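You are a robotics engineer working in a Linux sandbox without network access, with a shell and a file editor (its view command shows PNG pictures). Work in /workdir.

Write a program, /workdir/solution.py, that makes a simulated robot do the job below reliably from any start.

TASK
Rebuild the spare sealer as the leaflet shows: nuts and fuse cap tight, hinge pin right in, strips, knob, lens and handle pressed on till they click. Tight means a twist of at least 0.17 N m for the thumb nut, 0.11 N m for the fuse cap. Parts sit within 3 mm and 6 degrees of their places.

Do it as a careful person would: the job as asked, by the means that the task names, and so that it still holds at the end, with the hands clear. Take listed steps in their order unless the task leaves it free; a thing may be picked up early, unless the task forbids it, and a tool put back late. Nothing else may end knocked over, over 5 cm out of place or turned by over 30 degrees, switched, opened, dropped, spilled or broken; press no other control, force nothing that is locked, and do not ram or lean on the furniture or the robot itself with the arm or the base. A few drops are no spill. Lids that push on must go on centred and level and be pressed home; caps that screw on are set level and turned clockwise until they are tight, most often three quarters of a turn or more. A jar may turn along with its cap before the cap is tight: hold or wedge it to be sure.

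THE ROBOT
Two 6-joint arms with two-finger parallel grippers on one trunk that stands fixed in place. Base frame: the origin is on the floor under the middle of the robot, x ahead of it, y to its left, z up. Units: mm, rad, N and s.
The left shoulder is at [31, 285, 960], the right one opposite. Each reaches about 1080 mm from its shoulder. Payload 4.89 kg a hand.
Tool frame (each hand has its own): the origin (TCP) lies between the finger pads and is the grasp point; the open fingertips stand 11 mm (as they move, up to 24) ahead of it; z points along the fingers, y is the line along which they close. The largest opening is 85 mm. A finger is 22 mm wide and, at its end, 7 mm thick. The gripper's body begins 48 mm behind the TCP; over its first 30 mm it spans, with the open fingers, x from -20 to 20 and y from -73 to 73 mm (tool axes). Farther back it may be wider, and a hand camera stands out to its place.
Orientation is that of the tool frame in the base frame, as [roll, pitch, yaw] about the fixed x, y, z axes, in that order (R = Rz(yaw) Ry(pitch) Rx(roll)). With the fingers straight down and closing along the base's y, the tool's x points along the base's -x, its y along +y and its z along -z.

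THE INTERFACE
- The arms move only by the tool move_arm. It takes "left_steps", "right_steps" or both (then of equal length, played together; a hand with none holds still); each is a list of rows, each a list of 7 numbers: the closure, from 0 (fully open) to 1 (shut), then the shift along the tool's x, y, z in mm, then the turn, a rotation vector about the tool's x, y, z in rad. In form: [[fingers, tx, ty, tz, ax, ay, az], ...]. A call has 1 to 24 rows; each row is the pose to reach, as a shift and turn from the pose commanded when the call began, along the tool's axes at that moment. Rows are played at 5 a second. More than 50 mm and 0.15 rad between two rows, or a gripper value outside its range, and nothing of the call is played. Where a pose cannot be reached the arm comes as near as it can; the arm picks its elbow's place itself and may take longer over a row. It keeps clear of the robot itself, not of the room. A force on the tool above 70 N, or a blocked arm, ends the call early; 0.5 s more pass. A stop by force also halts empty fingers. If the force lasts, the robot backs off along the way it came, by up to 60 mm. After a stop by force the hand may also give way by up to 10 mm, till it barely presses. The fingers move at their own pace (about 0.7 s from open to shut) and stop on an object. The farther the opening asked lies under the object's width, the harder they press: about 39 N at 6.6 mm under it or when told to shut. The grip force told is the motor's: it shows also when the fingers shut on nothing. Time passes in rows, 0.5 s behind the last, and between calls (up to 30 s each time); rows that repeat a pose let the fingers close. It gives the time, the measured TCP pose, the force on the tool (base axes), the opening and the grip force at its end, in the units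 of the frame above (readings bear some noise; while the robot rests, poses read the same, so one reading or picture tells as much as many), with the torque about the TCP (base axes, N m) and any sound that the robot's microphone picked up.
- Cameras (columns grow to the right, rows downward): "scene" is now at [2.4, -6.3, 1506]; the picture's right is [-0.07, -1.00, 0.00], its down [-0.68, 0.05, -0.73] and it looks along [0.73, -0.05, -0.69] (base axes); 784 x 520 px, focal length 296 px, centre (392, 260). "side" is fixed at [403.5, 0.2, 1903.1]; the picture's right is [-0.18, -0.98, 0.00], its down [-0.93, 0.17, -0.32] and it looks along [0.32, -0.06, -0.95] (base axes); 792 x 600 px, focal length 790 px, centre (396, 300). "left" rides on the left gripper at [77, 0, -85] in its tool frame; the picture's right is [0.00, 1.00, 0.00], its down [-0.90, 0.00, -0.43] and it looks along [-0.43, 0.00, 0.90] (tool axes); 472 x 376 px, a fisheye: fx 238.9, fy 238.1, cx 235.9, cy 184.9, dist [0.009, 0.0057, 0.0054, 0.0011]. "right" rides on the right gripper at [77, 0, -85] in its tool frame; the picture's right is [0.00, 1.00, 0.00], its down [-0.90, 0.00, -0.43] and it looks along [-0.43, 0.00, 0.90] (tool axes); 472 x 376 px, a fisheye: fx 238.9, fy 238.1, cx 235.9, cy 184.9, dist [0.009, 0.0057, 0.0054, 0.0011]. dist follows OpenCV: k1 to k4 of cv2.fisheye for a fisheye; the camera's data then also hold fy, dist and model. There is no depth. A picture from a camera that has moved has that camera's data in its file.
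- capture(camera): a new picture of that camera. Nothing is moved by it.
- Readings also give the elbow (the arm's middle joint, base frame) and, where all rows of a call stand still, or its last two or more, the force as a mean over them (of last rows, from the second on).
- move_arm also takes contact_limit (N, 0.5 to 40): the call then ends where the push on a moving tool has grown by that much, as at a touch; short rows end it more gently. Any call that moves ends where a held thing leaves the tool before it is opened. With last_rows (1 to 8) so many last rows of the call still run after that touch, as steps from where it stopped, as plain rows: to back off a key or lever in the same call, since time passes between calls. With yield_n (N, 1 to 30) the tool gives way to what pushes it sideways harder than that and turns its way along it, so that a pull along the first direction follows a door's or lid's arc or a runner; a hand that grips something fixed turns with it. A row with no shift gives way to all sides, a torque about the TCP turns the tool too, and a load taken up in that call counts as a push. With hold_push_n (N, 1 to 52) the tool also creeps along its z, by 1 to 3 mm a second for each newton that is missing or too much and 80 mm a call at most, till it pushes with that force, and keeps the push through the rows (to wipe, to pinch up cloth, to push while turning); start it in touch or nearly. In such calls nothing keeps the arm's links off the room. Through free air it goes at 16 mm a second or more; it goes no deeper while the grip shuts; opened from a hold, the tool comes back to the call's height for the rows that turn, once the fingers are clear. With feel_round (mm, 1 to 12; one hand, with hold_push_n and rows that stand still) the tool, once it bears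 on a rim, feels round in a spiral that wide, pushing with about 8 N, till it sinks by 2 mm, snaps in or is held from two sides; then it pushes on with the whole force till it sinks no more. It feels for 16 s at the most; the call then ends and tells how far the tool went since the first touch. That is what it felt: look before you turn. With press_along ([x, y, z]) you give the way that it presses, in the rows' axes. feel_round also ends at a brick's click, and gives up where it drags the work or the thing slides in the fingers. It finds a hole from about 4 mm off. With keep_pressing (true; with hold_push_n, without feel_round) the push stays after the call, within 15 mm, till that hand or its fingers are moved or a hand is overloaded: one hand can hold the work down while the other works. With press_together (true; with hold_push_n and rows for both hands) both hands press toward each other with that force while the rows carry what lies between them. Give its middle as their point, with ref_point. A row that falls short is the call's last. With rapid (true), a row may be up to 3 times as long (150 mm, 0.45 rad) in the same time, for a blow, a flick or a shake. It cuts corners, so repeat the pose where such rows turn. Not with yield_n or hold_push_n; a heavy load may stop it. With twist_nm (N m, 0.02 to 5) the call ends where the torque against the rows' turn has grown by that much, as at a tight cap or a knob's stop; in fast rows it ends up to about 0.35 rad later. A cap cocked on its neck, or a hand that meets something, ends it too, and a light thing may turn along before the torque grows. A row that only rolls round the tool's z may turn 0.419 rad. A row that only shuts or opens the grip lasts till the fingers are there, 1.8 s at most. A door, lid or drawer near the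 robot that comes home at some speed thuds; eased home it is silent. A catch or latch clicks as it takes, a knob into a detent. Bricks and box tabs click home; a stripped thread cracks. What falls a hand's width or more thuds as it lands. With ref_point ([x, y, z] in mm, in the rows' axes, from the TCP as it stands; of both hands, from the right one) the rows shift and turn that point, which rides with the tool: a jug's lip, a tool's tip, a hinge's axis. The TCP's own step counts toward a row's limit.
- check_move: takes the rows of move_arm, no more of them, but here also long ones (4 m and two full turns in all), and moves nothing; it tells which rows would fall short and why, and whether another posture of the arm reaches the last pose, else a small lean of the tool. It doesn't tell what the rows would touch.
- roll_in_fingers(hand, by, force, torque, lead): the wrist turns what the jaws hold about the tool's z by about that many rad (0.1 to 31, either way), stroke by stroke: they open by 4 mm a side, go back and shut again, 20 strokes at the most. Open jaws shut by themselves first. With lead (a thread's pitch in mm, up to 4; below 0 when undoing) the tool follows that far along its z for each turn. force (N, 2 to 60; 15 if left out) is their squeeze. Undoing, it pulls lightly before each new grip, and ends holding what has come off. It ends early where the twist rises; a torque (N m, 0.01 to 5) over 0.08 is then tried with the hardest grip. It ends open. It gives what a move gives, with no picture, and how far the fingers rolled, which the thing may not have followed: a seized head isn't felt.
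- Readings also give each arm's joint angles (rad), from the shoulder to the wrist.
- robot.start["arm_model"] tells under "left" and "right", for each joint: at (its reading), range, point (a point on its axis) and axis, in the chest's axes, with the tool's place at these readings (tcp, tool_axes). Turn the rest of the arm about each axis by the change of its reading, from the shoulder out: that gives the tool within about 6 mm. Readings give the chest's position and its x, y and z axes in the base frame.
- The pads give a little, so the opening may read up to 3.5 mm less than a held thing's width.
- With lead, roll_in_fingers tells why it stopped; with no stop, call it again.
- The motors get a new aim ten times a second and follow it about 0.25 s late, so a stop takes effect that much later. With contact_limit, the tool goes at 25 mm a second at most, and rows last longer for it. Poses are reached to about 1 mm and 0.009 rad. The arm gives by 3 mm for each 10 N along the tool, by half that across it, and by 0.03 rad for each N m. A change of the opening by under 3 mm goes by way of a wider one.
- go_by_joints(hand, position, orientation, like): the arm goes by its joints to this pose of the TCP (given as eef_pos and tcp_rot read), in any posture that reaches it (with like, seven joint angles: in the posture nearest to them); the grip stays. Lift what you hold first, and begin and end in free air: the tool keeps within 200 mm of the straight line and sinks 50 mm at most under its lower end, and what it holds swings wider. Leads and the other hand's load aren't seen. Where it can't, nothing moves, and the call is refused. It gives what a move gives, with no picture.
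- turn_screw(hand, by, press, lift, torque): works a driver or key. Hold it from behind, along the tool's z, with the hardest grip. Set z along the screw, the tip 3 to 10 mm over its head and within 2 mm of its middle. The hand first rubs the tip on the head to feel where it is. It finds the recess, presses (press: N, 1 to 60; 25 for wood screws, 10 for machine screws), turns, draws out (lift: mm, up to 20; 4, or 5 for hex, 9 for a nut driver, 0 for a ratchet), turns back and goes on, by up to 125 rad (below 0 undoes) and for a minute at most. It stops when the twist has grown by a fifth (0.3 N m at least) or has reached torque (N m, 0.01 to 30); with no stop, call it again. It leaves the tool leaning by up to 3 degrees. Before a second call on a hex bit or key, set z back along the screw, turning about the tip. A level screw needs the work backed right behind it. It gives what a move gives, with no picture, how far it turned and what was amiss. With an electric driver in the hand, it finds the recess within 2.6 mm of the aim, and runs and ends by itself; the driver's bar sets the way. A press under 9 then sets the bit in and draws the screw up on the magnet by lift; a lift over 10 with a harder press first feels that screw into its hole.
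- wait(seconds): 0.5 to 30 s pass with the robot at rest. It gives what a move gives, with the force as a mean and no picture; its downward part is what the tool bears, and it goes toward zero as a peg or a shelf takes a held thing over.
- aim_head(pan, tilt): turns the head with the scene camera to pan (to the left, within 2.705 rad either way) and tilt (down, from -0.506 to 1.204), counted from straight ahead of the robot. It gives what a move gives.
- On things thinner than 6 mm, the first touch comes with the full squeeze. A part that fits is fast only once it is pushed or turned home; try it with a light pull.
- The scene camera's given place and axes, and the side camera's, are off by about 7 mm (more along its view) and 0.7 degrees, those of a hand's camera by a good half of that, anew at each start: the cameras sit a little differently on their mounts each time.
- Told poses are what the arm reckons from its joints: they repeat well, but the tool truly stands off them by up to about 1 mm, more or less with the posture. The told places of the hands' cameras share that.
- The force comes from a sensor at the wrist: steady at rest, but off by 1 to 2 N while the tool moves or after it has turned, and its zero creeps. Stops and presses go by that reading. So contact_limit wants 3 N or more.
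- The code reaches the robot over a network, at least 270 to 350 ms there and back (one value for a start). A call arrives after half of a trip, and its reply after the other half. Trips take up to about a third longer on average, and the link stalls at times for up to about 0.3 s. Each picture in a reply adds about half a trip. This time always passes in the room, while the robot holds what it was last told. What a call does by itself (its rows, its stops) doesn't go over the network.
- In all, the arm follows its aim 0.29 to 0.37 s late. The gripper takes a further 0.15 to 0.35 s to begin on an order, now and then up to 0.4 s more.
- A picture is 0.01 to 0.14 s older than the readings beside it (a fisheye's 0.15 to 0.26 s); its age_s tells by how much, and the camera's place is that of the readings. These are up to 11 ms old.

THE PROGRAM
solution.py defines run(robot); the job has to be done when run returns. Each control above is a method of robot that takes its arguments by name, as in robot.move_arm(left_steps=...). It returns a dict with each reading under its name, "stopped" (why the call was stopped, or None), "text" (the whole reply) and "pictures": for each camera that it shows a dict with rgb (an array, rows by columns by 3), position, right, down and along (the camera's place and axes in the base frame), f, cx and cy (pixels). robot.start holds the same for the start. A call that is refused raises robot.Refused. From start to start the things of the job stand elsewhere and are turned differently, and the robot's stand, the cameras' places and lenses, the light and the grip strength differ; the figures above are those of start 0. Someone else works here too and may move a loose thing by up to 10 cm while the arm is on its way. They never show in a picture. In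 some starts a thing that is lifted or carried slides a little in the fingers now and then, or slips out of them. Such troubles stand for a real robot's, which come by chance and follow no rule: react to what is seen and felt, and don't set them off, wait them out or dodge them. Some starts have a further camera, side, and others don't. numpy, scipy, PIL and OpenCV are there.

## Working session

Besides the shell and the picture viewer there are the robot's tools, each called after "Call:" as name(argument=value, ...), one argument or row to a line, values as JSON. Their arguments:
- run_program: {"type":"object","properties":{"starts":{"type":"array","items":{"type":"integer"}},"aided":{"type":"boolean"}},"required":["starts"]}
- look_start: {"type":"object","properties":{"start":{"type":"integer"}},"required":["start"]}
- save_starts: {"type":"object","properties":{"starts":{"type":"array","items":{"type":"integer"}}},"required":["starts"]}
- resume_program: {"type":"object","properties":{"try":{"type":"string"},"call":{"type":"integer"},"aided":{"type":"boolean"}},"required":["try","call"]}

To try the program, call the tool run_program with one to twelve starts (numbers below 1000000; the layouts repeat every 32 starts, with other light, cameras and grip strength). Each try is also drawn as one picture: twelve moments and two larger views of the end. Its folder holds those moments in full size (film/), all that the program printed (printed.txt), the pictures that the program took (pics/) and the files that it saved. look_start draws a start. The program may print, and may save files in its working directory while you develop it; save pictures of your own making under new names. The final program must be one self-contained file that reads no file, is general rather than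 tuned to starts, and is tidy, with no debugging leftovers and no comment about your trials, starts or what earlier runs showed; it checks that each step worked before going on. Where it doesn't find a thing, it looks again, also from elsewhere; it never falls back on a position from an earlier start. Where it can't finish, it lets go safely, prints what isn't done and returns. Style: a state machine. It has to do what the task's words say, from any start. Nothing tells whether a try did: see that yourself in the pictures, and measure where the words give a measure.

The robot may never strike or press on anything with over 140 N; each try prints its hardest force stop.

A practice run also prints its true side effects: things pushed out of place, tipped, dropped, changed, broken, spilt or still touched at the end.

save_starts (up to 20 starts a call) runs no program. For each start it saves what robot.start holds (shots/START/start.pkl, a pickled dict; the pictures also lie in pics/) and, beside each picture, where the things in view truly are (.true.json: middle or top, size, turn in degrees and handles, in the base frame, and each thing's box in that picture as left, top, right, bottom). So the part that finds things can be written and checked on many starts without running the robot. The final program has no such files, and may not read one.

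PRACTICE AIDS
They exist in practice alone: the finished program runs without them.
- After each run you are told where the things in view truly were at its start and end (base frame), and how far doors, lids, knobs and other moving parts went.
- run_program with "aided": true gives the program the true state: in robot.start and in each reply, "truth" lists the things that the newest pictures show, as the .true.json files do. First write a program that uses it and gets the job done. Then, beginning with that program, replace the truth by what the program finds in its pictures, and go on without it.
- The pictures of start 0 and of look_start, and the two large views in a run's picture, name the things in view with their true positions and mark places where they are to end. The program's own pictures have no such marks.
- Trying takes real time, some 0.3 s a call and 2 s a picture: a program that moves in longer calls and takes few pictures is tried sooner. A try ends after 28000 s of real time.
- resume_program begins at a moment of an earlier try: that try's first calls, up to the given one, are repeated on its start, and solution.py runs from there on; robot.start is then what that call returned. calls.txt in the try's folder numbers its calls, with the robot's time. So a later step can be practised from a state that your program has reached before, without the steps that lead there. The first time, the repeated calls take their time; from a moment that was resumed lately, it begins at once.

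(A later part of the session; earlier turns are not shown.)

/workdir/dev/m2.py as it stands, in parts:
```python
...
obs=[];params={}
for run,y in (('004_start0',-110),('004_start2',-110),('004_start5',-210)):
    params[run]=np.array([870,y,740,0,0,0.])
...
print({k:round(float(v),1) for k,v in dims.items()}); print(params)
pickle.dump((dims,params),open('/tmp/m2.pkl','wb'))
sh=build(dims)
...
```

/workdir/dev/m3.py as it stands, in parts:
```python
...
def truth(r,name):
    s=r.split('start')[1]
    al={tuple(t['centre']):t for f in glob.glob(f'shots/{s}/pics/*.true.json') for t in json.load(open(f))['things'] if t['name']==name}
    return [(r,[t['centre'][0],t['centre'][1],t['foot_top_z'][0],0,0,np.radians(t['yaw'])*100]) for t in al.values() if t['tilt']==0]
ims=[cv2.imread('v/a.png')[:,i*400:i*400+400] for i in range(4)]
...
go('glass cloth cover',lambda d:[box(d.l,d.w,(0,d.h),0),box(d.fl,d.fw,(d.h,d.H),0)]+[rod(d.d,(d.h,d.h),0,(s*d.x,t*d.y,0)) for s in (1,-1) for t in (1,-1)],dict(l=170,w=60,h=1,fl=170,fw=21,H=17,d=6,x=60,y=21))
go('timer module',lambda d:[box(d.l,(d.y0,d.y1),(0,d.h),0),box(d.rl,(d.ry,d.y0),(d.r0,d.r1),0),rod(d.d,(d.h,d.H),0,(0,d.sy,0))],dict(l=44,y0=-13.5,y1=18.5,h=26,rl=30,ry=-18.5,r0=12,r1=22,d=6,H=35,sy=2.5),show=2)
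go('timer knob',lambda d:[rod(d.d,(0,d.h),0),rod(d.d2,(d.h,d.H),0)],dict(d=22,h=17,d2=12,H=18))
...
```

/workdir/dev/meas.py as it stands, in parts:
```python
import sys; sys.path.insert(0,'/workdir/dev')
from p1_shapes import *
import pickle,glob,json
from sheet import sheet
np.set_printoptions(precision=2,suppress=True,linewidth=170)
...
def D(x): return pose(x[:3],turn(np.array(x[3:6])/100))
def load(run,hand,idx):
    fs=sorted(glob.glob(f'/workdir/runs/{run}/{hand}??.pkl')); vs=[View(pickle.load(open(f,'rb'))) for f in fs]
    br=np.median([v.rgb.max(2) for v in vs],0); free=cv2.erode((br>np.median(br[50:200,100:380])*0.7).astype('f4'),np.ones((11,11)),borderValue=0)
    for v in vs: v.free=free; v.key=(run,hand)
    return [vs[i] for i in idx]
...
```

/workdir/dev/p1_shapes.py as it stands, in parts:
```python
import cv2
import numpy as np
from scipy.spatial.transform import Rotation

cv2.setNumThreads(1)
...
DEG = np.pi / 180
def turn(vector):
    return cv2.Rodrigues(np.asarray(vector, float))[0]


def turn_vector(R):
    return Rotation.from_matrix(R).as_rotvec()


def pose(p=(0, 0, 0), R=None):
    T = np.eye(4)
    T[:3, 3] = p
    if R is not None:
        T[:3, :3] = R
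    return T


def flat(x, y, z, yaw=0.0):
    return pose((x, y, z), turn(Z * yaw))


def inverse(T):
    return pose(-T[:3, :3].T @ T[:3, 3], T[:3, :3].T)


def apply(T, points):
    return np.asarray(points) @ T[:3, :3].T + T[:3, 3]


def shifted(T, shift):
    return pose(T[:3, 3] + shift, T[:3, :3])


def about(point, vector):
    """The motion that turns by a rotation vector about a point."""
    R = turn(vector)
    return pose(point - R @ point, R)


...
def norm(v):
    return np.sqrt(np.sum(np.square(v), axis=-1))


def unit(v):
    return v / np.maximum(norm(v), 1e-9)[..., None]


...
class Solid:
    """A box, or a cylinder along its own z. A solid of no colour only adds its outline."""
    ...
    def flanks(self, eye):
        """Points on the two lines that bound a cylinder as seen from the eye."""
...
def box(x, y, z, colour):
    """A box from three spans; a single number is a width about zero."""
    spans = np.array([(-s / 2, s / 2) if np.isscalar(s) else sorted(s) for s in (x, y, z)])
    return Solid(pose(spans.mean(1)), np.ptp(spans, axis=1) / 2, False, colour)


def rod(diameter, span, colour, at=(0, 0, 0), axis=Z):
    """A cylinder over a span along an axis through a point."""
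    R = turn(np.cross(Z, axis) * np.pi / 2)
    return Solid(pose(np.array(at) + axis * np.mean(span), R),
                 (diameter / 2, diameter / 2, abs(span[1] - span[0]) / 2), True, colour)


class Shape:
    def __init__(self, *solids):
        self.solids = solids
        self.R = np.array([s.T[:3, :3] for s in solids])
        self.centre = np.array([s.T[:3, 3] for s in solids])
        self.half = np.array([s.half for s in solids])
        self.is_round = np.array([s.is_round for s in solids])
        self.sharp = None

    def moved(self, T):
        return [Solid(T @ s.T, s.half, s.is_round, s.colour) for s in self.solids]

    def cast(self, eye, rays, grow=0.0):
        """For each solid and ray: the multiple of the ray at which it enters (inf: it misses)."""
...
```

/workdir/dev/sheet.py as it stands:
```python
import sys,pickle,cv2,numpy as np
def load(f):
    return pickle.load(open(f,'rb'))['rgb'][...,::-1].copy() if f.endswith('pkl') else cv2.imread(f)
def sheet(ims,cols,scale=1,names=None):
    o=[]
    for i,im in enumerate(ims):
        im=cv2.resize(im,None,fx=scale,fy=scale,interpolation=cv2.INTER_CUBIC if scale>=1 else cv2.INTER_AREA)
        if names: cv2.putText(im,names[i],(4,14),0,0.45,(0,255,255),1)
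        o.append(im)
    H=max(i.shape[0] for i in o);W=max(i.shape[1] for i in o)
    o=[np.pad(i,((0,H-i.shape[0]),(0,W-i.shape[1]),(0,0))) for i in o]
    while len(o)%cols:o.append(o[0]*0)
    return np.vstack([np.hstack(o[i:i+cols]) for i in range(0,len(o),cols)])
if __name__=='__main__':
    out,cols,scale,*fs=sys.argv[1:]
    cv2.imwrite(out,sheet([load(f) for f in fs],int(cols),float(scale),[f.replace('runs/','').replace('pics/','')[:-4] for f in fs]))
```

View /workdir/v/a.png

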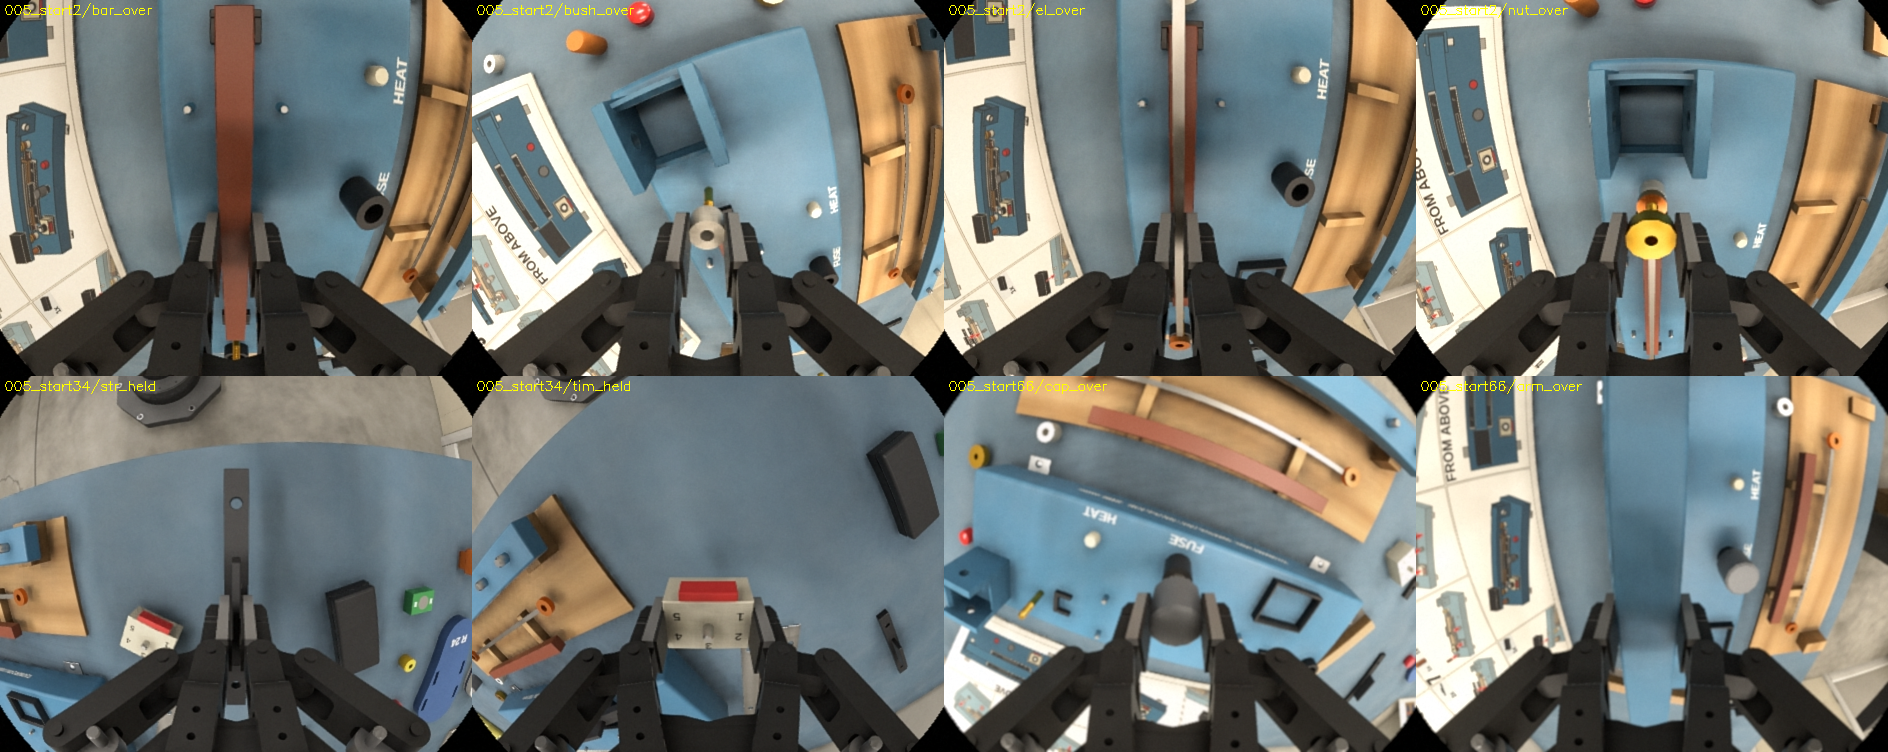

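```bash
cd /workdir && python3 - <<'E'
s=open('dev/p1_shapes.py').read()
s=s.replace("from scipy.spatial.transform import Rotation\n","")
s=s.replace("    return Rotation.from_matrix(R).as_rotvec()","    return cv2.Rodrigues(np.ascontiguousarray(R, float))[0].ravel()")
s=s.replace("import cv2\n","from dataclasses import dataclass\nfrom enum import Enum, auto\nfrom functools import lru_cache\nfrom itertools import product\n\nimport cv2\n",1)
open('dev/p1_shapes.py','w').write(s)
m=open('dev/meas.py').read()
if 'Rotation\n' not in m: open('dev/meas.py','w').write(m.replace("import pickle,glob,json","import pickle,glob,json\nfrom scipy.spatial.transform import Rotation"))
E
cat > dev/p2_model.py <<'E'
# --------------------------------------------------------------------------
# The bench. Its frame has the origin on the table under the middle of the
# sealer, x towards the leaflet, y to the left and z up.
# --------------------------------------------------------------------------
BENCH_HEIGHT = 740.0                       # a first guess; it is measured by touch
BENCH_X, BENCH_Y = (-290, 310), (-660, 660)
DECK = 50.0
LINE = 30.0                                # x of the sealing line
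STUDS = (135.0, -105.0)
HINGE = np.array([LINE, -160.0, DECK + 40])


def on_deck(height):
    return DECK, DECK + height


def ring(outer, bore, span, colour, at=(0, 0, 0)):
    return [rod(outer, span, colour, at), rod(bore, (span[1], span[1]), None, at)]


def sealer_fittings():
    solids = ring(23.7, 16.6, on_deck(11.5), 'black', (LINE, 176, 0))
    solids += ring(19.6, 10.2, on_deck(23.6), 'black', (-38, 0, 0))
    solids += [rod(9.6, on_deck(8), 'white', (-38, -65, 0))]
    solids += [rod(5.3, on_deck(35), 'brass', (LINE, y, 0)) for y in STUDS]
    solids += [rod(4.3, on_deck(8.4), 'steel', (x, y, 0)) for x in (9, 51) for y in (75, -45)]
    solids += [box((14, 46), (-175.5, -144.5), on_deck(22), 'blue')]
    for s in (1, -1):
        solids += [box((19, 41), (15 + s * 101, 15 + s * 104.3), on_deck(5), 'black'),
                   box((-35 + s * 16.6, -35 + s * 19.4), (74.6, 125.4), on_deck(8), 'black'),
                   box((-54.4, -15.6), (100 + s * 22.6, 100 + s * 25.4), on_deck(8), 'black'),
                   box((LINE + s * 15.8, LINE + s * 21.8), (-181, -139.7), on_deck(55.5), 'blue'),
                   box((14, 46), (-160 + s * 15.5, -160 + s * 18.4), on_deck(35.5 - s * 7.5), 'blue')]
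        solids += [rod(8.7, (s * x, s * x), None, HINGE, X) for x in (15.8, 21.8)]
        solids += [box((LINE + t * 7.6, LINE + t * 11), (15 + s * 89, 15 + s * 104.3), on_deck(5), 'black')
                   for t in (1, -1)]
    return solids


def racks():
    solids = [box((-233.3, -113.3), 380, (0, 6), 'wood'),
              box((-230, -196), (145, 165), (6, 34), 'wood'),
              box((-230, -196), (-180, -160), (6, 14), 'wood'),
              box((-202.5, -174.5), (-281, -231), (0, 14), 'wood'),
              box((-202.5, -174.5), (-318, -281), (0, 4), 'wood')]
    solids += [box((-168, -113.3), (y - 5, y + 5), (6, 18), 'wood') for y in (65, -65)]
    for x in (-203.5, -171.5):
        solids += [box((x - 3, x + 3), (-340, -318), (0, 12), 'wood')]
        solids += [box((x - 3, x + 3), (y - 3, y + 3), (0, 21), 'wood') for y in (-338, -320)]
    return solids


BODY = box(127, 379, (0, DECK), 'blue')
FEET = [box(160, (y - 12, y + 12), (0, 4), 'steel') for y in (150, -150)]
SEALER = Shape(BODY, *sealer_fittings())
FIXTURES = Shape(*SEALER.solids, *FEET, *racks())
LANDMARKS = Shape(*SEALER.solids, racks()[0])
LEAFLET = Shape(*Shape(box((0, 4), 420, (0, 315), 'white')).moved(pose(R=turn(Y * 24 * DEG))))


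# --------------------------------------------------------------------------
# The parts. A part's frame has its origin under its middle; it goes into its
# place along its own -z.
# --------------------------------------------------------------------------
ROUND = 36


@dataclass(frozen=True)
class Grip:
    """Two opposite faces for the pads: how far apart, and their spans along and up the part."""
    width: float
    along: tuple
    up: tuple
    floor: float = -9.0                    # the fingers stay above this
    yaw: float = 0.0                       # 0: the fingers close along the part's y


@dataclass(frozen=True, eq=False)
class Kind:
    name: str
    shape: Shape
    turns: int                             # like positions in one turn about its z
    grips: tuple
    reversible: bool = False               # alike when upside down


def disc(name, solids, diameter, height, reversible=False):
    return Kind(name, Shape(*solids), ROUND, (Grip(diameter, (0, 0), (0, height)),), reversible)


def holes(diameter, z, places):
    return [rod(diameter, (z, z), None, (x, y, 0)) for x, y in places]


BAR = Kind('insulating bar', Shape(box(200, 14, (0, 14), 'brown')), 2, (Grip(14, (-100, 100), (0, 14)),), True)
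BUSH = disc('ceramic bush', ring(18, 6, (0, 14), 'white'), 18, 14, True)
ELEMENT = Kind('heating element',
               Shape(box(222, 5, (0, 1), 'steel'), *ring(18, 6.4, (0, 6), 'orange', (120, 0, 0)),
                     *ring(18, 6.4, (0, 6), 'orange', (-120, 0, 0))),
               2, (Grip(5, (-90, 90), (0, 1)),))
NUT = disc('thumb nut', ring(25, 5.2, (0, 13), 'brass'), 25, 13, True)
COVER = Kind('glass cloth cover',
             Shape(box(170, 60, (0, 1), 'steel'), box(170, 22, (1, 17), 'wood'),
                   *holes(5.9, 1, product((60, -60), (21, -21)))),
             2, (Grip(22, (-85, 85), (1, 17), floor=3),))
STRIP = Kind('clamp strip',
             Shape(box(160, 14, (0, 7.5), 'black'), box(60, 5, (7.5, 27), 'black'),
                   *holes(5.3, 7.5, ((60, 0), (-60, 0)))),
             2, (Grip(5, (-30, 30), (7.5, 27), floor=9.5),))
BUFFER = disc('rubber buffer', [rod(16, (0, 42), 'orange')], 16, 42, True)
FUSE = disc('cartridge fuse', [rod(10, (0, 38), 'steel')], 10, 38, True)
TIMER = Kind('timer module',
             Shape(box(32, 44, (0, 26), 'cream'), box((-21, -16), 28, (15, 21), 'red'), rod(4.7, (26, 35), 'steel')),
             1, (Grip(44, (-16, 16), (0, 26)),))
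LENS = disc('lens', [rod(18, (0, 13), 'red')], 18, 12)
CAP = disc('fuse cap', [rod(28, (0, 27.5), 'grey')], 28, 27)
KNOB = disc('timer knob', [rod(23, (0, 17), 'black'), rod(12.5, (17, 18), 'white')], 23, 17)
ARM = Kind('spare sealer arm',
           Shape(box((-183.5, 153.5), 30, (24, 42), 'blue'), box((153.5, 183.5), 30, (4, 42), 'blue'),
                 box((-86, 73), 12, (0, 24), 'steel'),
                 *[rod(5.7, (42, 52), 'steel', (x, 0, 0)) for x in (-164, -114)],
                 *[rod(8.4, (y, y), None, (168.5, 0, 22), Y) for y in (15, -15)]),
           1, (Grip(30, (-45, 65), (24, 42)),))
PIN = Kind('hinge pin', Shape(rod(7.6, (0, 48), 'steel'), rod(16, (48, 61), 'steel')),
           ROUND, (Grip(16, (0, 0), (48, 61)),))
HANDLE = Kind('handle', Shape(box(83.4, 38.6, (0, 21), 'black')), 2, (Grip(38.6, (-41, 41), (0, 21)),))
E
cat > /tmp/col.py <<'E'
import sys; sys.path.insert(0,'/workdir/dev')
from meas import *
exec(open('dev/p2_model.py').read())
_,P0=pickle.load(open('/tmp/m2.pkl','rb'))
runs=['004_start0','004_start2','004_start5']
K={k.name:k for k in (BAR,BUSH,ELEMENT,NUT,COVER,STRIP,BUFFER,FUSE,TIMER,CAP,KNOB,ARM)}
ex={runs[0]:[(LENS,flat(1007.6,-412.8,740)),(HANDLE,flat(693,252.5,740,1.335))],runs[1]:[(LENS,flat(897.6,-353,740)),(HANDLE,flat(757.3,338.2,740,.21))],runs[2]:[(HANDLE,flat(693.2,209,740,1.39))]}
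u,w=np.meshgrid(np.arange(0,472,2),np.arange(0,376,2)); q=np.stack([(u-235.9)/238.9,(w-184.9)/238.1],-1); td=norm(q); t=td.copy()
for i in range(6): t=td/np.polyval([.0011,.0054,.0057,.009,1],t*t)
rays=np.concatenate([unit(q)*np.sin(t)[...,None],np.cos(t)[...,None]],-1).reshape(-1,3)
out={}
for r in runs:
    s=r.split('start')[1]; S=D(P0[r])
    al={tuple(t['centre']):t for f in glob.glob(f'shots/{s}/pics/*.true.json') for t in json.load(open(f))['things']}
    th=list(ex[r])
    for t in al.values():
        if t['name'] in K and t['tilt'] in(0,90):
            T=flat(*t['centre'][:2],t['foot_top_z'][0],t['yaw']*DEG)
            if t['name']=='timer module': T=T@flat(0,2.5,0,np.pi/2)
            th.append((K[t['name']],T))
    sol=[(so,'fix') for so in FIXTURES.moved(S)+Shape(box((-280,80),900,(-9,0),'table')).moved(S)]+[(so,k.name) for k,T in th for so in k.shape.moved(T)]
    sol=[x for x in sol if x[0].colour]; names=sorted({(so.colour,n) for so,n in sol}); ids=np.array([names.index((so.colour,n)) for so,n in sol]); sh=Shape(*[x[0] for x in sol])
    for h,n in (('r',14),('l',15)):
        acc={};tb=[]
        for v in load(r,h,range(n)):
            v.C=v.told@D(P0[v.key]); d=sh.cast(v.C[:3,3],rays@v.C[:3,:3].T); lab=np.where(np.isfinite(d.min(0))&(d.min(0)<380),ids[d.argmin(0)],99).reshape(u.shape).astype('u1')
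            ok=(cv2.erode(lab,np.ones((3,3)))==cv2.dilate(lab,np.ones((3,3))))&(v.free[::2,::2]>0)
            for i,nm in enumerate(names): acc.setdefault(nm,[]).append(v.rgb[::2,::2][ok&(lab==i)])
            tb.append(np.median(acc[('table','fix')][-1],0))
        T=np.median(tb,0); print(r,h,'table',T,np.min(tb,0),np.max(tb,0))
        for nm,a in acc.items(): out.setdefault(nm,[]).append((np.vstack(a),T))
pickle.dump(out,open('/tmp/col.pkl','wb'))
for nm,L in sorted(out.items()):
    o=[]
    for a,T in L:
        if len(a)<10: continue
        clip=a.max(1)>=252; c=a[~clip]/T
        if len(c)<5: continue
        l=c.mean(1); o.append(' '.join('%.2f'%x for x in np.median(c/l[:,None],0)[[0,2]])+' [%.1f %.1f %.1f]'%tuple(np.percentile(l,(5,50,95)))+('c%d'%(clip.mean()*10)))
    print(nm[0],nm[1][-6:],'|'.join(o))
E
python3 /tmp/col.py
```

```text
004_start0 r table [162.5 186.5 203. ] [147. 170. 187.] [184. 214. 234.]
004_start0 l table [113. 132. 144.] [ 83.  97. 108.] [132. 152. 164.]
004_start2 r table [153.5 166.  168. ] [114. 124. 126.] [172. 186. 188.]
004_start2 l table [128. 142. 146.] [ 93. 105. 109.] [155. 171. 174.]
004_start5 r table [125.5 150.  173. ] [104. 125. 146.] [140. 167. 191.]
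004_start5 l table [146. 170. 193.] [110. 130. 149.] [166. 191. 217.]
black  strip 1.14 0.89 [0.2 0.4 0.7]c0|1.14 0.89 [0.2 0.3 0.8]c0|1.13 0.90 [0.2 0.4 0.8]c0
black fix 1.05 0.96 [0.1 0.3 0.7]c0|1.08 0.95 [0.2 0.3 0.7]c0|1.07 0.95 [0.1 0.3 0.7]c0|nan nan [0.1 0.3 0.7]c0|nan nan [0.1 0.3 0.9]c0|1.03 0.99 [0.1 0.3 0.6]c0
black handle 1.16 0.88 [0.3 0.7 0.8]c0|1.15 0.87 [0.2 0.6 0.8]c0|1.14 0.89 [0.2 0.6 0.8]c0
black r knob 1.09 0.93 [0.2 0.4 0.7]c0|1.10 0.92 [0.2 0.3 0.7]c0|1.06 0.95 [0.1 0.3 0.7]c0
blue fix 0.82 1.14 [0.5 1.0 1.1]c4|0.86 1.12 [0.7 1.1 1.3]c0|0.85 1.12 [0.5 1.0 1.3]c0|0.86 1.11 [0.6 1.1 1.3]c0|0.86 1.11 [0.5 1.0 1.3]c0|0.84 1.13 [0.5 1.0 1.2]c3
blue er arm 0.84 1.12 [0.4 0.7 1.1]c6|0.89 1.09 [0.5 1.3 1.5]c0|0.86 1.11 [0.4 1.0 1.3]c0|0.89 1.09 [0.5 1.2 1.5]c0|0.86 1.10 [0.4 1.1 1.3]c0|0.88 1.09 [0.5 1.0 1.3]c5
brass fix 1.28 0.53 [0.4 0.5 1.0]c5|1.49 0.45 [0.3 0.9 1.5]c0|1.45 0.44 [0.4 0.7 1.1]c1|1.47 0.42 [0.4 0.8 1.4]c0|1.46 0.45 [0.4 0.9 1.4]c0|1.57 0.36 [0.4 0.8 1.1]c2
brass mb nut 1.51 0.39 [0.3 0.6 1.0]c4|1.54 0.38 [0.3 0.9 1.3]c4|1.44 0.46 [0.4 1.0 1.6]c0
brown ng bar 1.50 0.64 [0.3 0.9 1.0]c0|1.45 0.68 [0.4 1.0 1.2]c0
cream module 1.20 0.81 [0.7 1.5 1.9]c0|1.13 0.88 [0.6 1.6 1.8]c0|1.18 0.82 [0.9 1.1 1.2]c0|1.18 0.82 [0.6 1.0 1.5]c6
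grey se cap 1.09 0.92 [0.4 0.9 1.4]c0|1.11 0.91 [0.5 1.2 1.4]c0|1.12 0.90 [0.4 1.0 1.3]c0
orange lement 1.70 0.40 [0.3 0.7 1.1]c3|1.62 0.48 [0.4 1.0 1.5]c0|1.66 0.45 [0.3 0.8 1.5]c0|1.69 0.42 [0.3 0.8 1.2]c4
orange buffer 1.69 0.41 [0.4 0.7 0.9]c4|1.70 0.40 [0.4 0.6 1.0]c2|1.69 0.43 [0.3 0.7 1.3]c0|1.72 0.40 [0.3 0.5 0.9]c1
red lens 1.98 0.48 [0.4 0.6 0.9]c3|2.00 0.46 [0.4 0.8 1.0]c3
red module 1.81 0.55 [0.9 1.1 1.1]c0|1.96 0.48 [0.6 0.6 0.7]c0|1.85 0.54 [0.4 0.6 1.0]c3
steel e fuse 1.22 0.79 [0.7 1.0 1.3]c4|1.15 0.87 [0.6 1.0 1.4]c2|1.13 0.88 [0.6 1.0 1.4]c0
steel fix 1.41 0.71 [0.4 0.8 1.2]c2|1.13 0.90 [0.6 1.3 1.9]c0|1.07 0.94 [0.6 1.0 1.5]c3|1.10 0.93 [0.6 1.3 1.7]c0|1.12 0.89 [0.6 1.2 1.6]c0|1.09 0.93 [0.6 0.9 1.4]c3
steel  cover 1.16 0.87 [0.8 1.6 1.9]c0|1.12 0.90 [0.9 1.5 1.7]c1|1.17 0.85 [0.8 1.0 1.4]c0
steel lement 1.17 0.85 [1.0 1.3 1.4]c7|1.10 0.93 [1.5 1.7 1.8]c0|1.17 0.85 [0.8 1.4 1.5]c0|1.17 0.85 [1.2 1.3 1.5]c8
steel er arm 1.39 0.63 [0.2 0.5 1.0]c0|1.39 0.66 [0.3 0.5 1.4]c0|1.41 0.62 [0.3 0.5 1.0]c0|1.41 0.63 [0.3 0.5 1.1]c0|1.42 0.61 [0.3 0.5 0.9]c0|1.35 0.69 [0.3 0.5 1.1]c0
steel module 
table fix 0.98 1.01 [0.7 1.0 1.2]c0|1.00 1.00 [0.7 1.0 1.2]c0|1.00 1.00 [0.7 1.0 1.2]c0|1.00 1.00 [0.7 1.0 1.2]c0|1.00 1.00 [0.7 1.0 1.2]c0|1.00 1.00 [0.7 1.0 1.2]c0
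white c bush 1.14 0.87 [0.5 1.0 1.3]c6|1.14 0.87 [0.4 1.0 1.5]c4|1.14 0.88 [0.8 1.1 1.7]c0|1.16 0.86 [0.5 1.5 1.7]c0|1.15 0.86 [0.7 1.0 1.5]c3
white fix 1.15 0.84 [0.8 1.2 1.3]c9|1.18 0.83 [0.9 1.4 1.9]c0|1.15 0.85 [0.7 1.3 1.4]c6|1.15 0.85 [0.9 1.3 1.6]c0|1.16 0.85 [1.1 1.6 1.7]c0|1.16 0.84 [0.9 1.1 1.4]c4
white r knob 1.16 0.86 [1.2 1.6 1.7]c0
wood fix 1.39 0.63 [0.5 0.9 1.1]c4|1.41 0.63 [0.6 1.2 1.5]c0|1.40 0.63 [0.4 1.0 1.2]c2|1.39 0.64 [0.5 1.1 1.4]c0|1.39 0.64 [0.5 1.1 1.4]c0|1.39 0.65 [0.5 1.0 1.2]c1
wood  cover 1.42 0.61 [0.5 1.0 1.4]c0|1.42 0.60 [0.5 1.0 1.2]c0|1.38 0.65 [0.5 1.1 1.3]c2/tmp/col.py:39: RuntimeWarning: invalid value encountered in divide
  l=c.mean(1); o.append(' '.join('%.2f'%x for x in np.median(c/l[:,None],0)[[0,2]])+' [%.1f %.1f %.1f]'%tuple(np.percentile(l,(5,50,95)))+('c%d'%(clip.mean()*10)))
```

```bash
cd /workdir && python3 - <<'E'
s=open('dev/p1_shapes.py').read()
s=s[:s.index("class Shape:")]+'''def link(a, b, thickness, width):
    """A box between two joints in the y-z plane."""
    a, b = np.array([0, *a], float), np.array([0, *b], float)
    R = turn(X * np.arctan2(b[2] - a[2], b[1] - a[1]))
    return Solid(pose((a + b) / 2, R), np.array([width, norm(b - a) + 0.8 * thickness, thickness]) / 2, False, 'black')


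class Shape:
    def __init__(self, *solids):
        self.solids = solids
        self.R = np.array([s.T[:3, :3] for s in solids])
        self.centre = np.array([s.T[:3, 3] for s in solids])
        self.half = np.array([s.half for s in solids])
        self.is_round = np.array([s.is_round for s in solids])
        self.colours = np.array([s.colour or '' for s in solids])

    @cached_property
    def edges(self):
        return tuple(np.vstack(p) for p in zip(*(s.edges() for s in self.solids)))

    @cached_property
    def middle(self):
        return (self.edges[0].min(0) + self.edges[0].max(0)) / 2

    @cached_property
    def radius(self):
        return norm(self.edges[0] - self.middle).max()

    def moved(self, T):
        return [Solid(T @ s.T, s.half, s.is_round, s.colour) for s in self.solids]

    def local(self, points):
        return (np.atleast_2d(points) - self.centre[:, None]) @ self.R

    def distance(self, points):
        """How far the points lie outside the shape; below zero inside it."""
        q = np.abs(self.local(points))
        k = self.is_round
        q[k, :, 0], q[k, :, 1] = norm(q[k, :, :2]), 0
        q -= self.half[:, None]
        return (norm(np.maximum(q, 0)) + np.minimum(q.max(2), 0)).min(0)

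    def cast(self, eyes, rays, grow=0.0):
        """For each solid and ray: the multiple of the ray at which it enters (inf: it misses)."""
        o = self.local(eyes).astype(np.float32)
        d = np.atleast_2d(rays).astype(np.float32) @ self.R.astype(np.float32) + np.float32(1e-9)
        o, d = np.broadcast_arrays(o, d)
        half = np.maximum(self.half + grow, 0.01)[:, None].astype(np.float32)
        mid, span = -o / d, half / np.abs(d)
        k = self.is_round
        if k.any():
            dd = d[k, :, 0] ** 2 + d[k, :, 1] ** 2
            miss = (o[k, :, 0] * d[k, :, 1] - o[k, :, 1] * d[k, :, 0]) ** 2 / dd
            chord = (half[k, :, 0] ** 2 - miss) / dd
            mid[k, :, 0] = mid[k, :, 1] = -(o[k, :, 0] * d[k, :, 0] + o[k, :, 1] * d[k, :, 1]) / dd
            span[k, :, 0] = span[k, :, 1] = np.sign(chord) * np.sqrt(np.abs(chord))
        a, b = mid - span, mid + span
        enter = np.maximum(np.maximum(a[..., 0], a[..., 1]), a[..., 2])
        leave = np.minimum(np.minimum(b[..., 0], b[..., 1]), b[..., 2])
        return np.where((enter <= leave) & (enter > 0), enter, np.inf)

    def paint(self, eyes, rays):
        """The colour that each ray meets ('' for none), and at which multiple of the ray."""
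        hits = self.cast(eyes, rays)
        hits[self.colours == ''] = np.inf
        return np.where(np.isfinite(hits.min(0)), self.colours[hits.argmin(0)], ''), hits.min(0)

    def outline(self, eye):
        """The edge points that the eye sees, and the edges' directions."""
        pieces = [self.edges] + [s.flanks(eye) for s in self.solids if s.is_round and s.colour]
        points, ways = (np.vstack(p) for p in zip(*pieces))
        seen = self.cast(eye, points - eye, -0.15).min(0) > 1 - 0.3 / norm(points - eye)
        return points[seen], ways[seen]


def lattice(xs, ys, z):
    """The points of a level grid, indexed by x and then y."""
    x, y = np.meshgrid(xs, ys, indexing='ij')
    return np.stack([x, y, np.full(x.shape, z)], axis=-1).astype(np.float32)
'''
s=s.replace("import lru_cache","import cached_property, lru_cache")
s=s.replace("    return np.sqrt(np.sum(np.square(v), axis=-1))","    return np.sqrt(np.einsum('...i,...i', v, v))")
open('dev/p1_shapes.py','w').write(s)
s=open('dev/p2_model.py').read()
s=s.replace("'cream'","'white'").replace("'steel'","'white'").replace("box((-86, 73), 12, (0, 24), 'white')","box((-86, 73), 12, (0, 24), 'wood')")
s+='''

# --------------------------------------------------------------------------
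# The gripper, in the tool frame
# --------------------------------------------------------------------------
OPENING = 85.0
PAD = (22.0, 38.0)
DOWN = np.diag([-1.0, 1.0, -1.0])
CAMERA = pose((76.8, 0, -84.35), np.array([[0, -0.902735, -0.430197], [1, 0, 0], [0, -0.430197, 0.902735]]))


def finger_angle(gap):
    return np.arcsin((gap / 2 - 4.9) / 57.15)


def tip_ahead(gap):
    """How far the fingertips stand ahead of the TCP."""
    return 24 - 57.15 * (1 - np.cos(finger_angle(gap)))


def gripper(gap):
    g, t = gap / 2, tip_ahead(gap)
    crank = 0.6 - finger_angle(gap)
    elbow = (30.6 + 31.7 * np.cos(crank), -88 + 31.7 * np.sin(crank))
    finger = Shape(box(PAD[0], (g, g + 7.5), (t - PAD[1], t), 'black'),
                   box(PAD[0], (g + 7, g + 13.5), (t - 42, t - 6), 'black'),
                   link((g + 8, t - 46), (g + 26, t - 51), 15, 28),
                   link((g + 26, t - 52), elbow, 13, 24),
                   link((g + 8, t - 47), (13, -82), 13, 39),
                   link((30.6, -88), elbow, 15, 30))
    return Shape(*finger.solids, *finger.moved(flat(0, 0, 0, np.pi)),
                 box(36, 44, (-82, -48), 'black'), box(60, 84, (-110, -76), 'black'),
                 rod(84, (-200, -98), 'black'), rod(110, (-300, -190), 'black'),
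                 box((60, 102), 46, (-120, -79), 'black'), box((30, 80), 36, (-130, -105), 'black'),
                 box((-57, -29), 38, (-127, -78), 'black'))
'''
open('dev/p2_model.py','w').write(s)
E
cat > dev/p3_vision.py <<'E'
# --------------------------------------------------------------------------
# Pictures
# --------------------------------------------------------------------------
# Hues as multiples of the table's colour, which takes out light and colour cast.
HUES = (('table', (1.00, 1.00, 1.00)), ('blue', (0.86, 1.03, 1.11)), ('neutral', (1.13, 0.99, 0.88)),
        ('neutral', (1.19, 0.99, 0.82)), ('wood', (1.39, 0.97, 0.64)), ('brown', (1.48, 0.86, 0.66)),
        ('brass', (1.50, 1.09, 0.41)), ('brass', (1.25, 1.20, 0.55)), ('orange', (1.69, 0.89, 0.42)),
        ('red', (1.90, 0.58, 0.52)))
SHADES = {'black': (-1.0, 0.9), 'grey': (0.3, 1.9), 'white': (0.42, 9.0)}


def ramp(value, low, high):
    return np.clip((value - low) / (high - low), 0, 1)


def sample(image, uv):
    """An image's values at a two-dimensional array of pixel places."""
    return cv2.remap(image, uv.astype(np.float32), None, cv2.INTER_LINEAR).astype(np.float32)


@lru_cache(maxsize=4)
def pixel_rays(lens, rows, columns):
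    """The ray of every second pixel, in the camera's frame."""
    fx, fy, cx, cy, dist = lens
    u, v = np.meshgrid(np.arange(0, columns, 2), np.arange(0, rows, 2))
    q = np.stack([(u - cx) / fx, (v - cy) / fy], axis=-1)
    angle = np.arctan(norm(q))
    for _ in range(8 if dist else 0):
        angle = norm(q) / np.polyval(dist, angle ** 2)
    return np.dstack([unit(q) * np.sin(angle)[..., None], np.cos(angle)]).astype(np.float32)


def camera_pose(picture):
    axes = np.c_[picture['right'], picture['down'], picture['along']]
    return pose(picture['position'], turn(turn_vector(axes @ DOWN)) @ DOWN)


class View:
    """A picture with its camera's pose C in the bench frame."""

    def __init__(self, picture, C, in_front=None):
        dist = (*picture['dist'][::-1], 1.0) if 'dist' in picture else ()
        self.lens = (picture['f'], picture.get('fy', picture['f']), picture['cx'], picture['cy'], dist)
        self.told, self.C = camera_pose(picture), C
        self.rgb = cv2.GaussianBlur(np.asarray(picture['rgb'], np.uint8), (0, 0), 0.6)
        rays = pixel_rays(self.lens, *self.rgb.shape[:2])
        clear = rays[..., 2] > np.cos(1.03)
        if in_front:
            clear &= np.isinf(in_front.cast(np.zeros(3), rays.reshape(-1, 3), 0.7).min(0)).reshape(clear.shape)
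        self.clear = cv2.erode(clear.astype(np.uint8) * 255, np.ones((3, 3)), borderValue=0)
        self.table = self.table_colour(rays[clear][::7], self.rgb[::2, ::2][clear][::7])
        self.likeness = self.classify()

    def table_colour(self, rays, pixels):
        """The commonest bluish colour where the bare table should be."""
        rays = rays @ self.C[:3, :3].T
        x, y, _ = (self.C[:3, 3] + rays * (self.C[2, 3] / np.maximum(-rays[:, 2:], 1e-6))).T
        bare = (np.abs(x) < -BENCH_X[0]) & (np.abs(y) < BENCH_Y[1])
        bare &= np.isinf(Shape(BODY).cast(self.C[:3, 3], rays, 5)[0])
        pixels = pixels[bare if bare.sum() > 150 else slice(None)] + 1.0
        blueness = np.log(pixels[:, 2] / pixels[:, 0])
        trials = np.percentile(blueness, np.arange(40, 96, 2))
        alike = np.abs(blueness - trials[:, None]) < 0.06
        return np.median(pixels[alike[alike.sum(1).argmax()]], axis=0).astype(np.float32)

    def classify(self):
        """For each colour of the models, an image of how well the pixels fit it (0 to 255)."""
        codes, index = np.unique((self.rgb.reshape(-1, 3) // 3) @ [1 << 16, 1 << 8, 1], return_inverse=True)
        rgb = (np.c_[codes >> 16, codes >> 8 & 255, codes & 255] * 3 + 1).astype(np.float32)
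        c, trust = rgb / self.table, np.where(rgb < 248, 1, 1e-4).astype(np.float32)
        level = c.mean(1)
        misses = []
        for _, hue in HUES:
            hue = np.float32(hue)
            shade = (c * trust) @ hue / (trust @ hue ** 2)
            miss = shade[:, None] * hue - c
            misses.append(norm(np.where(rgb < 248, miss, np.minimum(miss, 0))) / (0.06 * level + 0.02))
        misses = np.square(misses)
        odds = np.exp((misses.min(0) - misses) / 2)
        dark = ramp(level, 0.42, 0.3)
        fits = {}
        for (name, _), share in zip(HUES, odds / odds.sum(0)):
            fits[name] = fits.get(name, 0) + share
        neutral = np.maximum(fits.pop('neutral'), dark * ramp(c[:, 0] / level, 1.45, 1.25))
        for name, (low, high) in SHADES.items():
            fits[name] = neutral * ramp(level, low - 0.08, low + 0.08) * ramp(level, high + 0.1, high - 0.1)
        for name in ('table', 'blue'):
            fits[name] = fits[name] * (1 - dark)
        return {name: (fit * 255).astype(np.uint8)[index].reshape(self.rgb.shape[:2]) for name, fit in fits.items()}

    def project(self, points, C=None):
        fx, fy, cx, cy, dist = self.lens
        q = apply(inverse(self.C if C is None else C).astype(points.dtype), points)
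        r = np.maximum(norm(q[..., :2]), 1e-6)
        angle = np.minimum(np.arctan2(r, q[..., 2]), 1.5)
        scale = (angle * np.polyval(dist, angle ** 2) if dist else np.tan(angle)) / r
        return np.stack([q[..., 0] * scale * fx + cx, q[..., 1] * scale * fy + cy], axis=-1)

    def shows(self, points, screens=None):
        """Which of these points are in the picture and not hidden."""
        shown = sample(self.clear, self.project(points)[None])[0] > 127
        if screens is not None and shown.any():
            rays = points[shown] - self.C[:3, 3]
            shown[shown] = screens.cast(self.C[:3, 3], rays).min(0) > 1 - 4 / norm(rays)
        return shown


# --------------------------------------------------------------------------
# Fitting shapes to the edges in pictures
# --------------------------------------------------------------------------
COARSE = (9, 6, 4, 3, 2, 2)                # how far edges are sought in each round, in pixels
FINE = (4, 3, 2, 2)
FARTHEST = 450


class Trace:
    """The edges of a shape as found in one view; C is the camera's pose in the shape's frame."""

    def __init__(self, shape, view, C, reach, screens, farthest):
        self.view = view
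        eye = C[:3, 3]
        points, ways = shape.outline(eye)
        shown = view.shows(apply(view.C @ inverse(C), points), screens) & (norm(points - eye) < farthest)
        self.share = shown.mean() if shown.sum() > 5 else 0.0
        if not self.share:
            return
        self.points = points = points[shown]
        side = unit(np.cross(ways[shown], points - eye))
        inner, outer = (shape.paint(eye, points + s * side - eye)[0] for s in (-0.4, 0.4))
        swap = (inner == '') | ((inner == 'blue') & (outer != ''))
        side[swap] *= -1
        self.border = inner != outer
        colours = np.where(swap, outer, inner)

        uv = view.project(points, C)
        along = unit(view.project(points + 0.2 * ways[shown], C) - uv)
        normal = along[:, ::-1] * [1, -1]
        self.normal = normal * np.sign(np.sum(normal * (view.project(points + 0.2 * side, C) - uv), 1))[:, None]
        steps = np.arange(-reach - 2.5, reach + 2.6, 0.5)
        lines = uv[:, None] + steps[:, None] * self.normal[:, None]
        own = np.zeros(lines.shape[:2])
        for colour in set(colours) - {''}:
            own[colours == colour] = sample(view.likeness[colour], lines[colours == colour]) / 255
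        own = (own[:, :-2] + own[:, 1:-1] + own[:, 2:]) / 3
        inside, outside = own[:, :-8], own[:, 8:]

        tone = np.sqrt(sum(sample(view.rgb, lines + k * along[:, None]) for k in (-1, 0, 1)) / (3 * view.table))
        change = tone[:, 2:] - tone[:, :-2]
        slope = norm(3 * change - 2 * change.mean(2, keepdims=True))[:, 3:-3]
        before, here, after = slope[:, :-2], slope[:, 1:-1], slope[:, 2:]
        steps = steps[5:-5]
        agrees = np.where(self.border[:, None], 0.15 + inside * (1 - outside), 0.4 * (reach <= 3))
        worth = ((here >= after) & (here > before)) * ramp(here, 0.012, 0.06) * agrees
        j = (worth * np.sqrt(here) * np.exp(-np.square(steps / reach))).argmax(1)
        i = np.arange(len(j))
        bend = np.minimum(before - 2 * here + after, -1e-9)[i, j]
        offset = steps[j] + np.clip(0.25 * (before - after)[i, j] / bend, -0.5, 0.5)
        self.found, self.weight = uv + offset[:, None] * self.normal, worth[i, j]

        near = np.abs(steps) <= 0.5
        sharp = ramp(np.abs(offset), 1.8, 0.9) * ramp(here[i, j], 0.015, 0.04)
        support = inside[:, near].max(1) * (0.1 + 0.5 * sharp + 0.4 * (1 - outside[:, near].min(1)))
        self.support = support[self.border]

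    def misses(self, C):
        return np.sum((self.view.project(self.points, C) - self.found) * self.normal, 1)


def adjust(shape, views, cameras, sigma, reaches, screens=None, farthest=FARTHEST):
    """Find the unknowns x, of spread sigma, for which cameras(x) see the shape where its edges are.

    Gives x, how well the pictures support the outline (0 to 1) and how many full views of it they hold.
    """
    sigma = np.asarray(sigma, float)
    x = np.zeros(len(sigma))
    support = seen = 0.0
    for reach in reaches:
        traces = [Trace(shape, v, C, reach, screens, farthest) for v, C in zip(views, cameras(x * sigma))]
        used = [t for t in traces if t.share]
        if not used:
            return x * sigma, 0.0, 0.0

        def misses(at):
            return np.concatenate([t.misses(C) for t, C in zip(traces, cameras(at * sigma)) if t.share])

        miss = misses(x)
        slopes = [(misses(x + 0.01 * e) - miss) / 0.01 if s else 0 * miss for e, s in zip(np.eye(len(x)), sigma)]
        swell = 0.4 * np.concatenate([t.border for t in used])       # blur swells or shrinks all outlines alike
        J = np.column_stack(slopes + [swell])
        weight = np.concatenate([t.weight for t in used])
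        step = np.zeros(J.shape[1])
        for scale in (1.0, 0.6, 0.4, 0.3, 0.3, 0.3):
            w = weight / (1 + np.square((miss + J @ step) / (scale * reach)))
            step = -np.linalg.solve(J.T @ (J * w[:, None]) + np.eye(len(step)), J.T @ (w * miss) + np.r_[x, 0])
        x = x + step[:-1]
        supports = np.concatenate([t.support for t in used])
        support, seen = supports.sum() / max(len(supports), 8), sum(t.share for t in used)
    return x * sigma, support, seen


@dataclass
class Match:
    T: np.ndarray
    support: float
    seen: float


def nudged(T, centre, x, axes=np.eye(3)):
    """A pose shifted by x[:3] and turned about a point by x[3:], both along the given axes."""
    return shifted(about(centre, axes @ x[3:]) @ T, axes @ x[:3])


def match(shape, T, views, sigma, reaches, screens=None, centre=None, axes=np.eye(3), farthest=FARTHEST):
    """Fit the pose of a shape that is near T."""
    centre = apply(T, shape.middle) if centre is None else centre

    def cameras(x):
        back = inverse(nudged(T, centre, x, axes))
        return [back @ view.C for view in views]

    x, support, seen = adjust(shape, views, cameras, sigma, reaches, screens, farthest)
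    return Match(nudged(T, centre, x, axes), support, seen)


# --------------------------------------------------------------------------
# Searching
# --------------------------------------------------------------------------
class Atlas:
    """Maps from above, one for each colour and height, merged from several views."""

    def __init__(self, views, x_span, y_span, cell, screens=None, farthest=FARTHEST):
        self.views, self.cell, self.screens, self.farthest = views, cell, screens, farthest
        self.xs, self.ys = np.arange(*x_span, cell), np.arange(*y_span, cell)
        self.levels = {}

    def level(self, z):
        if z not in self.levels:
            grid = lattice(self.xs, self.ys, z)
            total = np.full(grid.shape[:2], 1e-9, np.float32)
            sums = {colour: np.zeros_like(total) for colour in self.views[0].likeness}
            for view in self.views:
                eye = view.C[:3, 3].astype(np.float32)
                spread = np.sqrt(max(self.farthest ** 2 - (eye[2] - z) ** 2, 0))
                window = tuple(slice(*np.searchsorted(axis, [e - spread, e + spread]))
                               for axis, e in zip((self.xs, self.ys), eye))
                rays = grid[window] - eye
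                if not rays.size:
                    continue
                uv = view.project(grid[window])
                weight = sample(view.clear, uv) * (norm(rays) < self.farthest) * np.square(rays[..., 2] / norm(rays))
                if self.screens is not None:
                    weight[weight > 0] *= self.screens.cast(eye, rays[weight > 0]).min(0) > 1
                total[window] += weight
                for colour, image in view.likeness.items():
                    sums[colour][window] += weight * sample(image, uv)
            self.levels[z] = {colour: (s / total).astype(np.uint8) for colour, s in sums.items()}
        return self.levels[z]

    def layer(self, colour, z):
        return self.level(8 * int(z // 8) + 4)[colour].astype(np.float32) / 255

    def score(self, shape):
        """How well a shape that stands over the origin would fit at each cell."""
        n = int(shape.radius / self.cell) + 4
        span = np.arange(-n, n + 1) * self.cell
        colours, depth = shape.paint(lattice(span, span, 500).reshape(-1, 3), -Z)
        colours, height = colours.reshape(2 * n + 1, -1), 500 - depth.reshape(2 * n + 1, -1)
        covered = (colours != '').astype(np.uint8)
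        patches = [(c, colours == c) for c in set(shape.colours) - {''} if np.sum(colours == c) > 0.07 * covered.sum()]
        total = 0
        for colour, patch in patches:
            rim = cv2.dilate(patch.astype(np.uint8), np.ones((7, 7))) > cv2.dilate(covered, np.ones((3, 3)))
            kernel = patch / patch.sum() - 0.8 * rim / max(rim.sum(), 1)
            layer = self.layer(colour, np.median(height[patch]) - 1)
            total = total + np.sqrt(patch.sum()) * cv2.filter2D(layer ** 2, -1, kernel, borderType=cv2.BORDER_CONSTANT)
        return total / sum(np.sqrt(patch.sum()) for _, patch in patches)

    def propose(self, shape, stances, count):
        """The likeliest poses of a shape; each is one of the stances, shifted over the bench."""
        peaks = []
        for T in stances:
            T = shifted(T, -apply(T, shape.middle) * (1, 1, 0))
            score = self.score(Shape(*shape.moved(T)))
            for _ in range(3):
                i, j = np.unravel_index(score.argmax(), score.shape)
                peaks.append((score[i, j], shifted(T, (self.xs[i], self.ys[j], 0))))
                score[max(i - 8, 0):i + 9, max(j - 8, 0):j + 9] = -1
        peaks.sort(key=lambda peak: -peak[0])
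        chosen = []
        for score, T in peaks:
            rivals = sum(norm(apply(T - other, shape.middle)[:2]) < 12 + shape.radius / 3 for other in chosen)
            if score > max(0.12, 0.4 * peaks[0][0]) and rivals < 2 and len(chosen) < count:
                chosen.append(T)
        return chosen
E
cat > dev/build.py <<'E'
import glob,sys
def source(): return '\n\n'.join(open(f).read().rstrip('\n')+'\n' for f in sorted(glob.glob('/workdir/dev/p[0-9]_*.py')))
if __name__=='__main__':
    s=source()
    for f in sys.argv[1:]: s+='\n\n'+open(f).read()
    open('/workdir/solution.py','w').write(s); compile(s,'solution.py','exec'); print(len(s.split('\n')),'lines')
E
cat > dev/lib.py <<'E'
import os
os.environ['OPENBLAS_NUM_THREADS']='1'
import glob,pickle,json,time,sys
for _f in sorted(glob.glob('/workdir/dev/p[0-9]_*.py')): exec(compile(open(_f).read(),_f,'exec'))
from sheet import sheet
np.set_printoptions(precision=2,suppress=True,linewidth=170)
def draw(v,items,centre=None,r=None,size=400,text=''):
    """items: list of (shape,T)"""
    uv=np.vstack([v.project(apply(T,sh.outline(apply(inverse(T),v.C[:3,3]))[0])) for sh,T in items])
    if centre is None: c=(uv.max(0)+uv.min(0))/2; r=r or np.ptp(uv,axis=0).max()/2+10
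    elif len(centre)==2: c=np.array(centre,float)
    else: c=v.project(np.array(centre,float))
    k=size/2/r; A=np.array([[k,0,size/2-k*c[0]],[0,k,size/2-k*c[1]]])
    im=cv2.warpAffine(v.rgb[...,::-1].copy(),A,(size,size),flags=cv2.INTER_CUBIC)
    for q in (uv-c)*k+size/2:
        if np.abs(q).max()<3000: cv2.circle(im,tuple(np.round(q*16).astype(int)),10,(255,0,255),-1,cv2.LINE_AA,4)
    cv2.putText(im,text,(3,12),0,0.42,(0,255,255),1)
    return im
def xyzr(T): return np.r_[T[:3,3],turn_vector(T[:3,:3])/DEG]
def true_things(s):
    return list({(t['name'],tuple(t['centre'])):t for f in glob.glob(f'/workdir/shots/{s%32}/pics/*.true.json') for t in json.load(open(f))['things']}.values())
E
cat > /tmp/t1.py <<'E'
import sys; sys.path.insert(0,'/workdir/dev')
from lib import *
ims=[];out={}
for s in range(32):
    t0=time.time()
    d=pickle.load(open(f'shots/{s}/start.pkl','rb')); pan=d['head pan, tilt'][0]
    B=flat(0,0,740,pan)@flat(860,0,0)
    vs=[View(p,inverse(B)@camera_pose(p),Shape(*gripper(85).moved(inverse(CAMERA))) if k!='scene' else None) for k,p in d['pictures'].items() if k!='side']
    t1=time.time()
    A=Atlas(vs,(-600,400),(-700,700),10,farthest=2000)
    c=A.propose(LANDMARKS,[flat(0,0,0,a*DEG) for a in range(-90,90,6)],2)
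    t2=time.time()
    m=max((match(LANDMARKS,T,vs,(20,20,0,0,0,.1),COARSE,farthest=2000) for T in c),key=lambda m:m.support)
    S=B@m.T
    for v in vs:
        v.C=inverse(m.T)@v.C
        v.C=inverse(match(LANDMARKS,np.eye(4),[v],(5,5,5,.012,.012,.012),COARSE,centre=v.C[:3,3],farthest=2000).T)@v.C
    L=max((match(LEAFLET,flat(x,y,0),vs,(80,80,0,0,0,.3),(25,18,12)+COARSE,Shape(BODY),farthest=2000) for x in (140,) for y in (-60,60)),key=lambda m:m.support)
    t=[t for t in true_things(s) if t['name']=='spare sealer arm'][0]
    print(s,xyzr(S)[[0,1,5]],apply(inverse(S),t['centre'])[:2],'%.2f'%m.support,'leaf',xyzr(L.T)[[0,1,5]],'%.2f'%L.support,'t %.1f %.1f %.1f'%(t1-t0,t2-t1,time.time()-t2))
    out[s]=(S,L.T)
    if s in(0,9,13,18,26): ims+=[draw(v,[(LANDMARKS,np.eye(4)),(LEAFLET,L.T)],None if len(v.lens[4])==0 else (236,188),None if len(v.lens[4])==0 else 236,310) for v in vs]
pickle.dump(out,open('dev/coarse.pkl','wb'))
cv2.imwrite('v/a.png',sheet(ims,6))
E
python3 /tmp/t1.py
```

```text
0 [938.29  25.15 -85.39] [ 113.56 -298.37] 0.13 leaf [140. -60.   0.] 0.00 t 0.2 0.4 0.2
1 [946.48 -60.12 -95.  ] [ 127.34 -286.47] 0.13 leaf [140. -60.   0.] 0.00 t 0.1 0.3 0.2Traceback (most recent call last):
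  File "/tmp/t1.py", line 13, in <module>
    m=max((match(LANDMARKS,T,vs,(20,20,0,0,0,.1),COARSE,farthest=2000) for T in c),key=lambda m:m.support)
ValueError: max() iterable argument is empty
```

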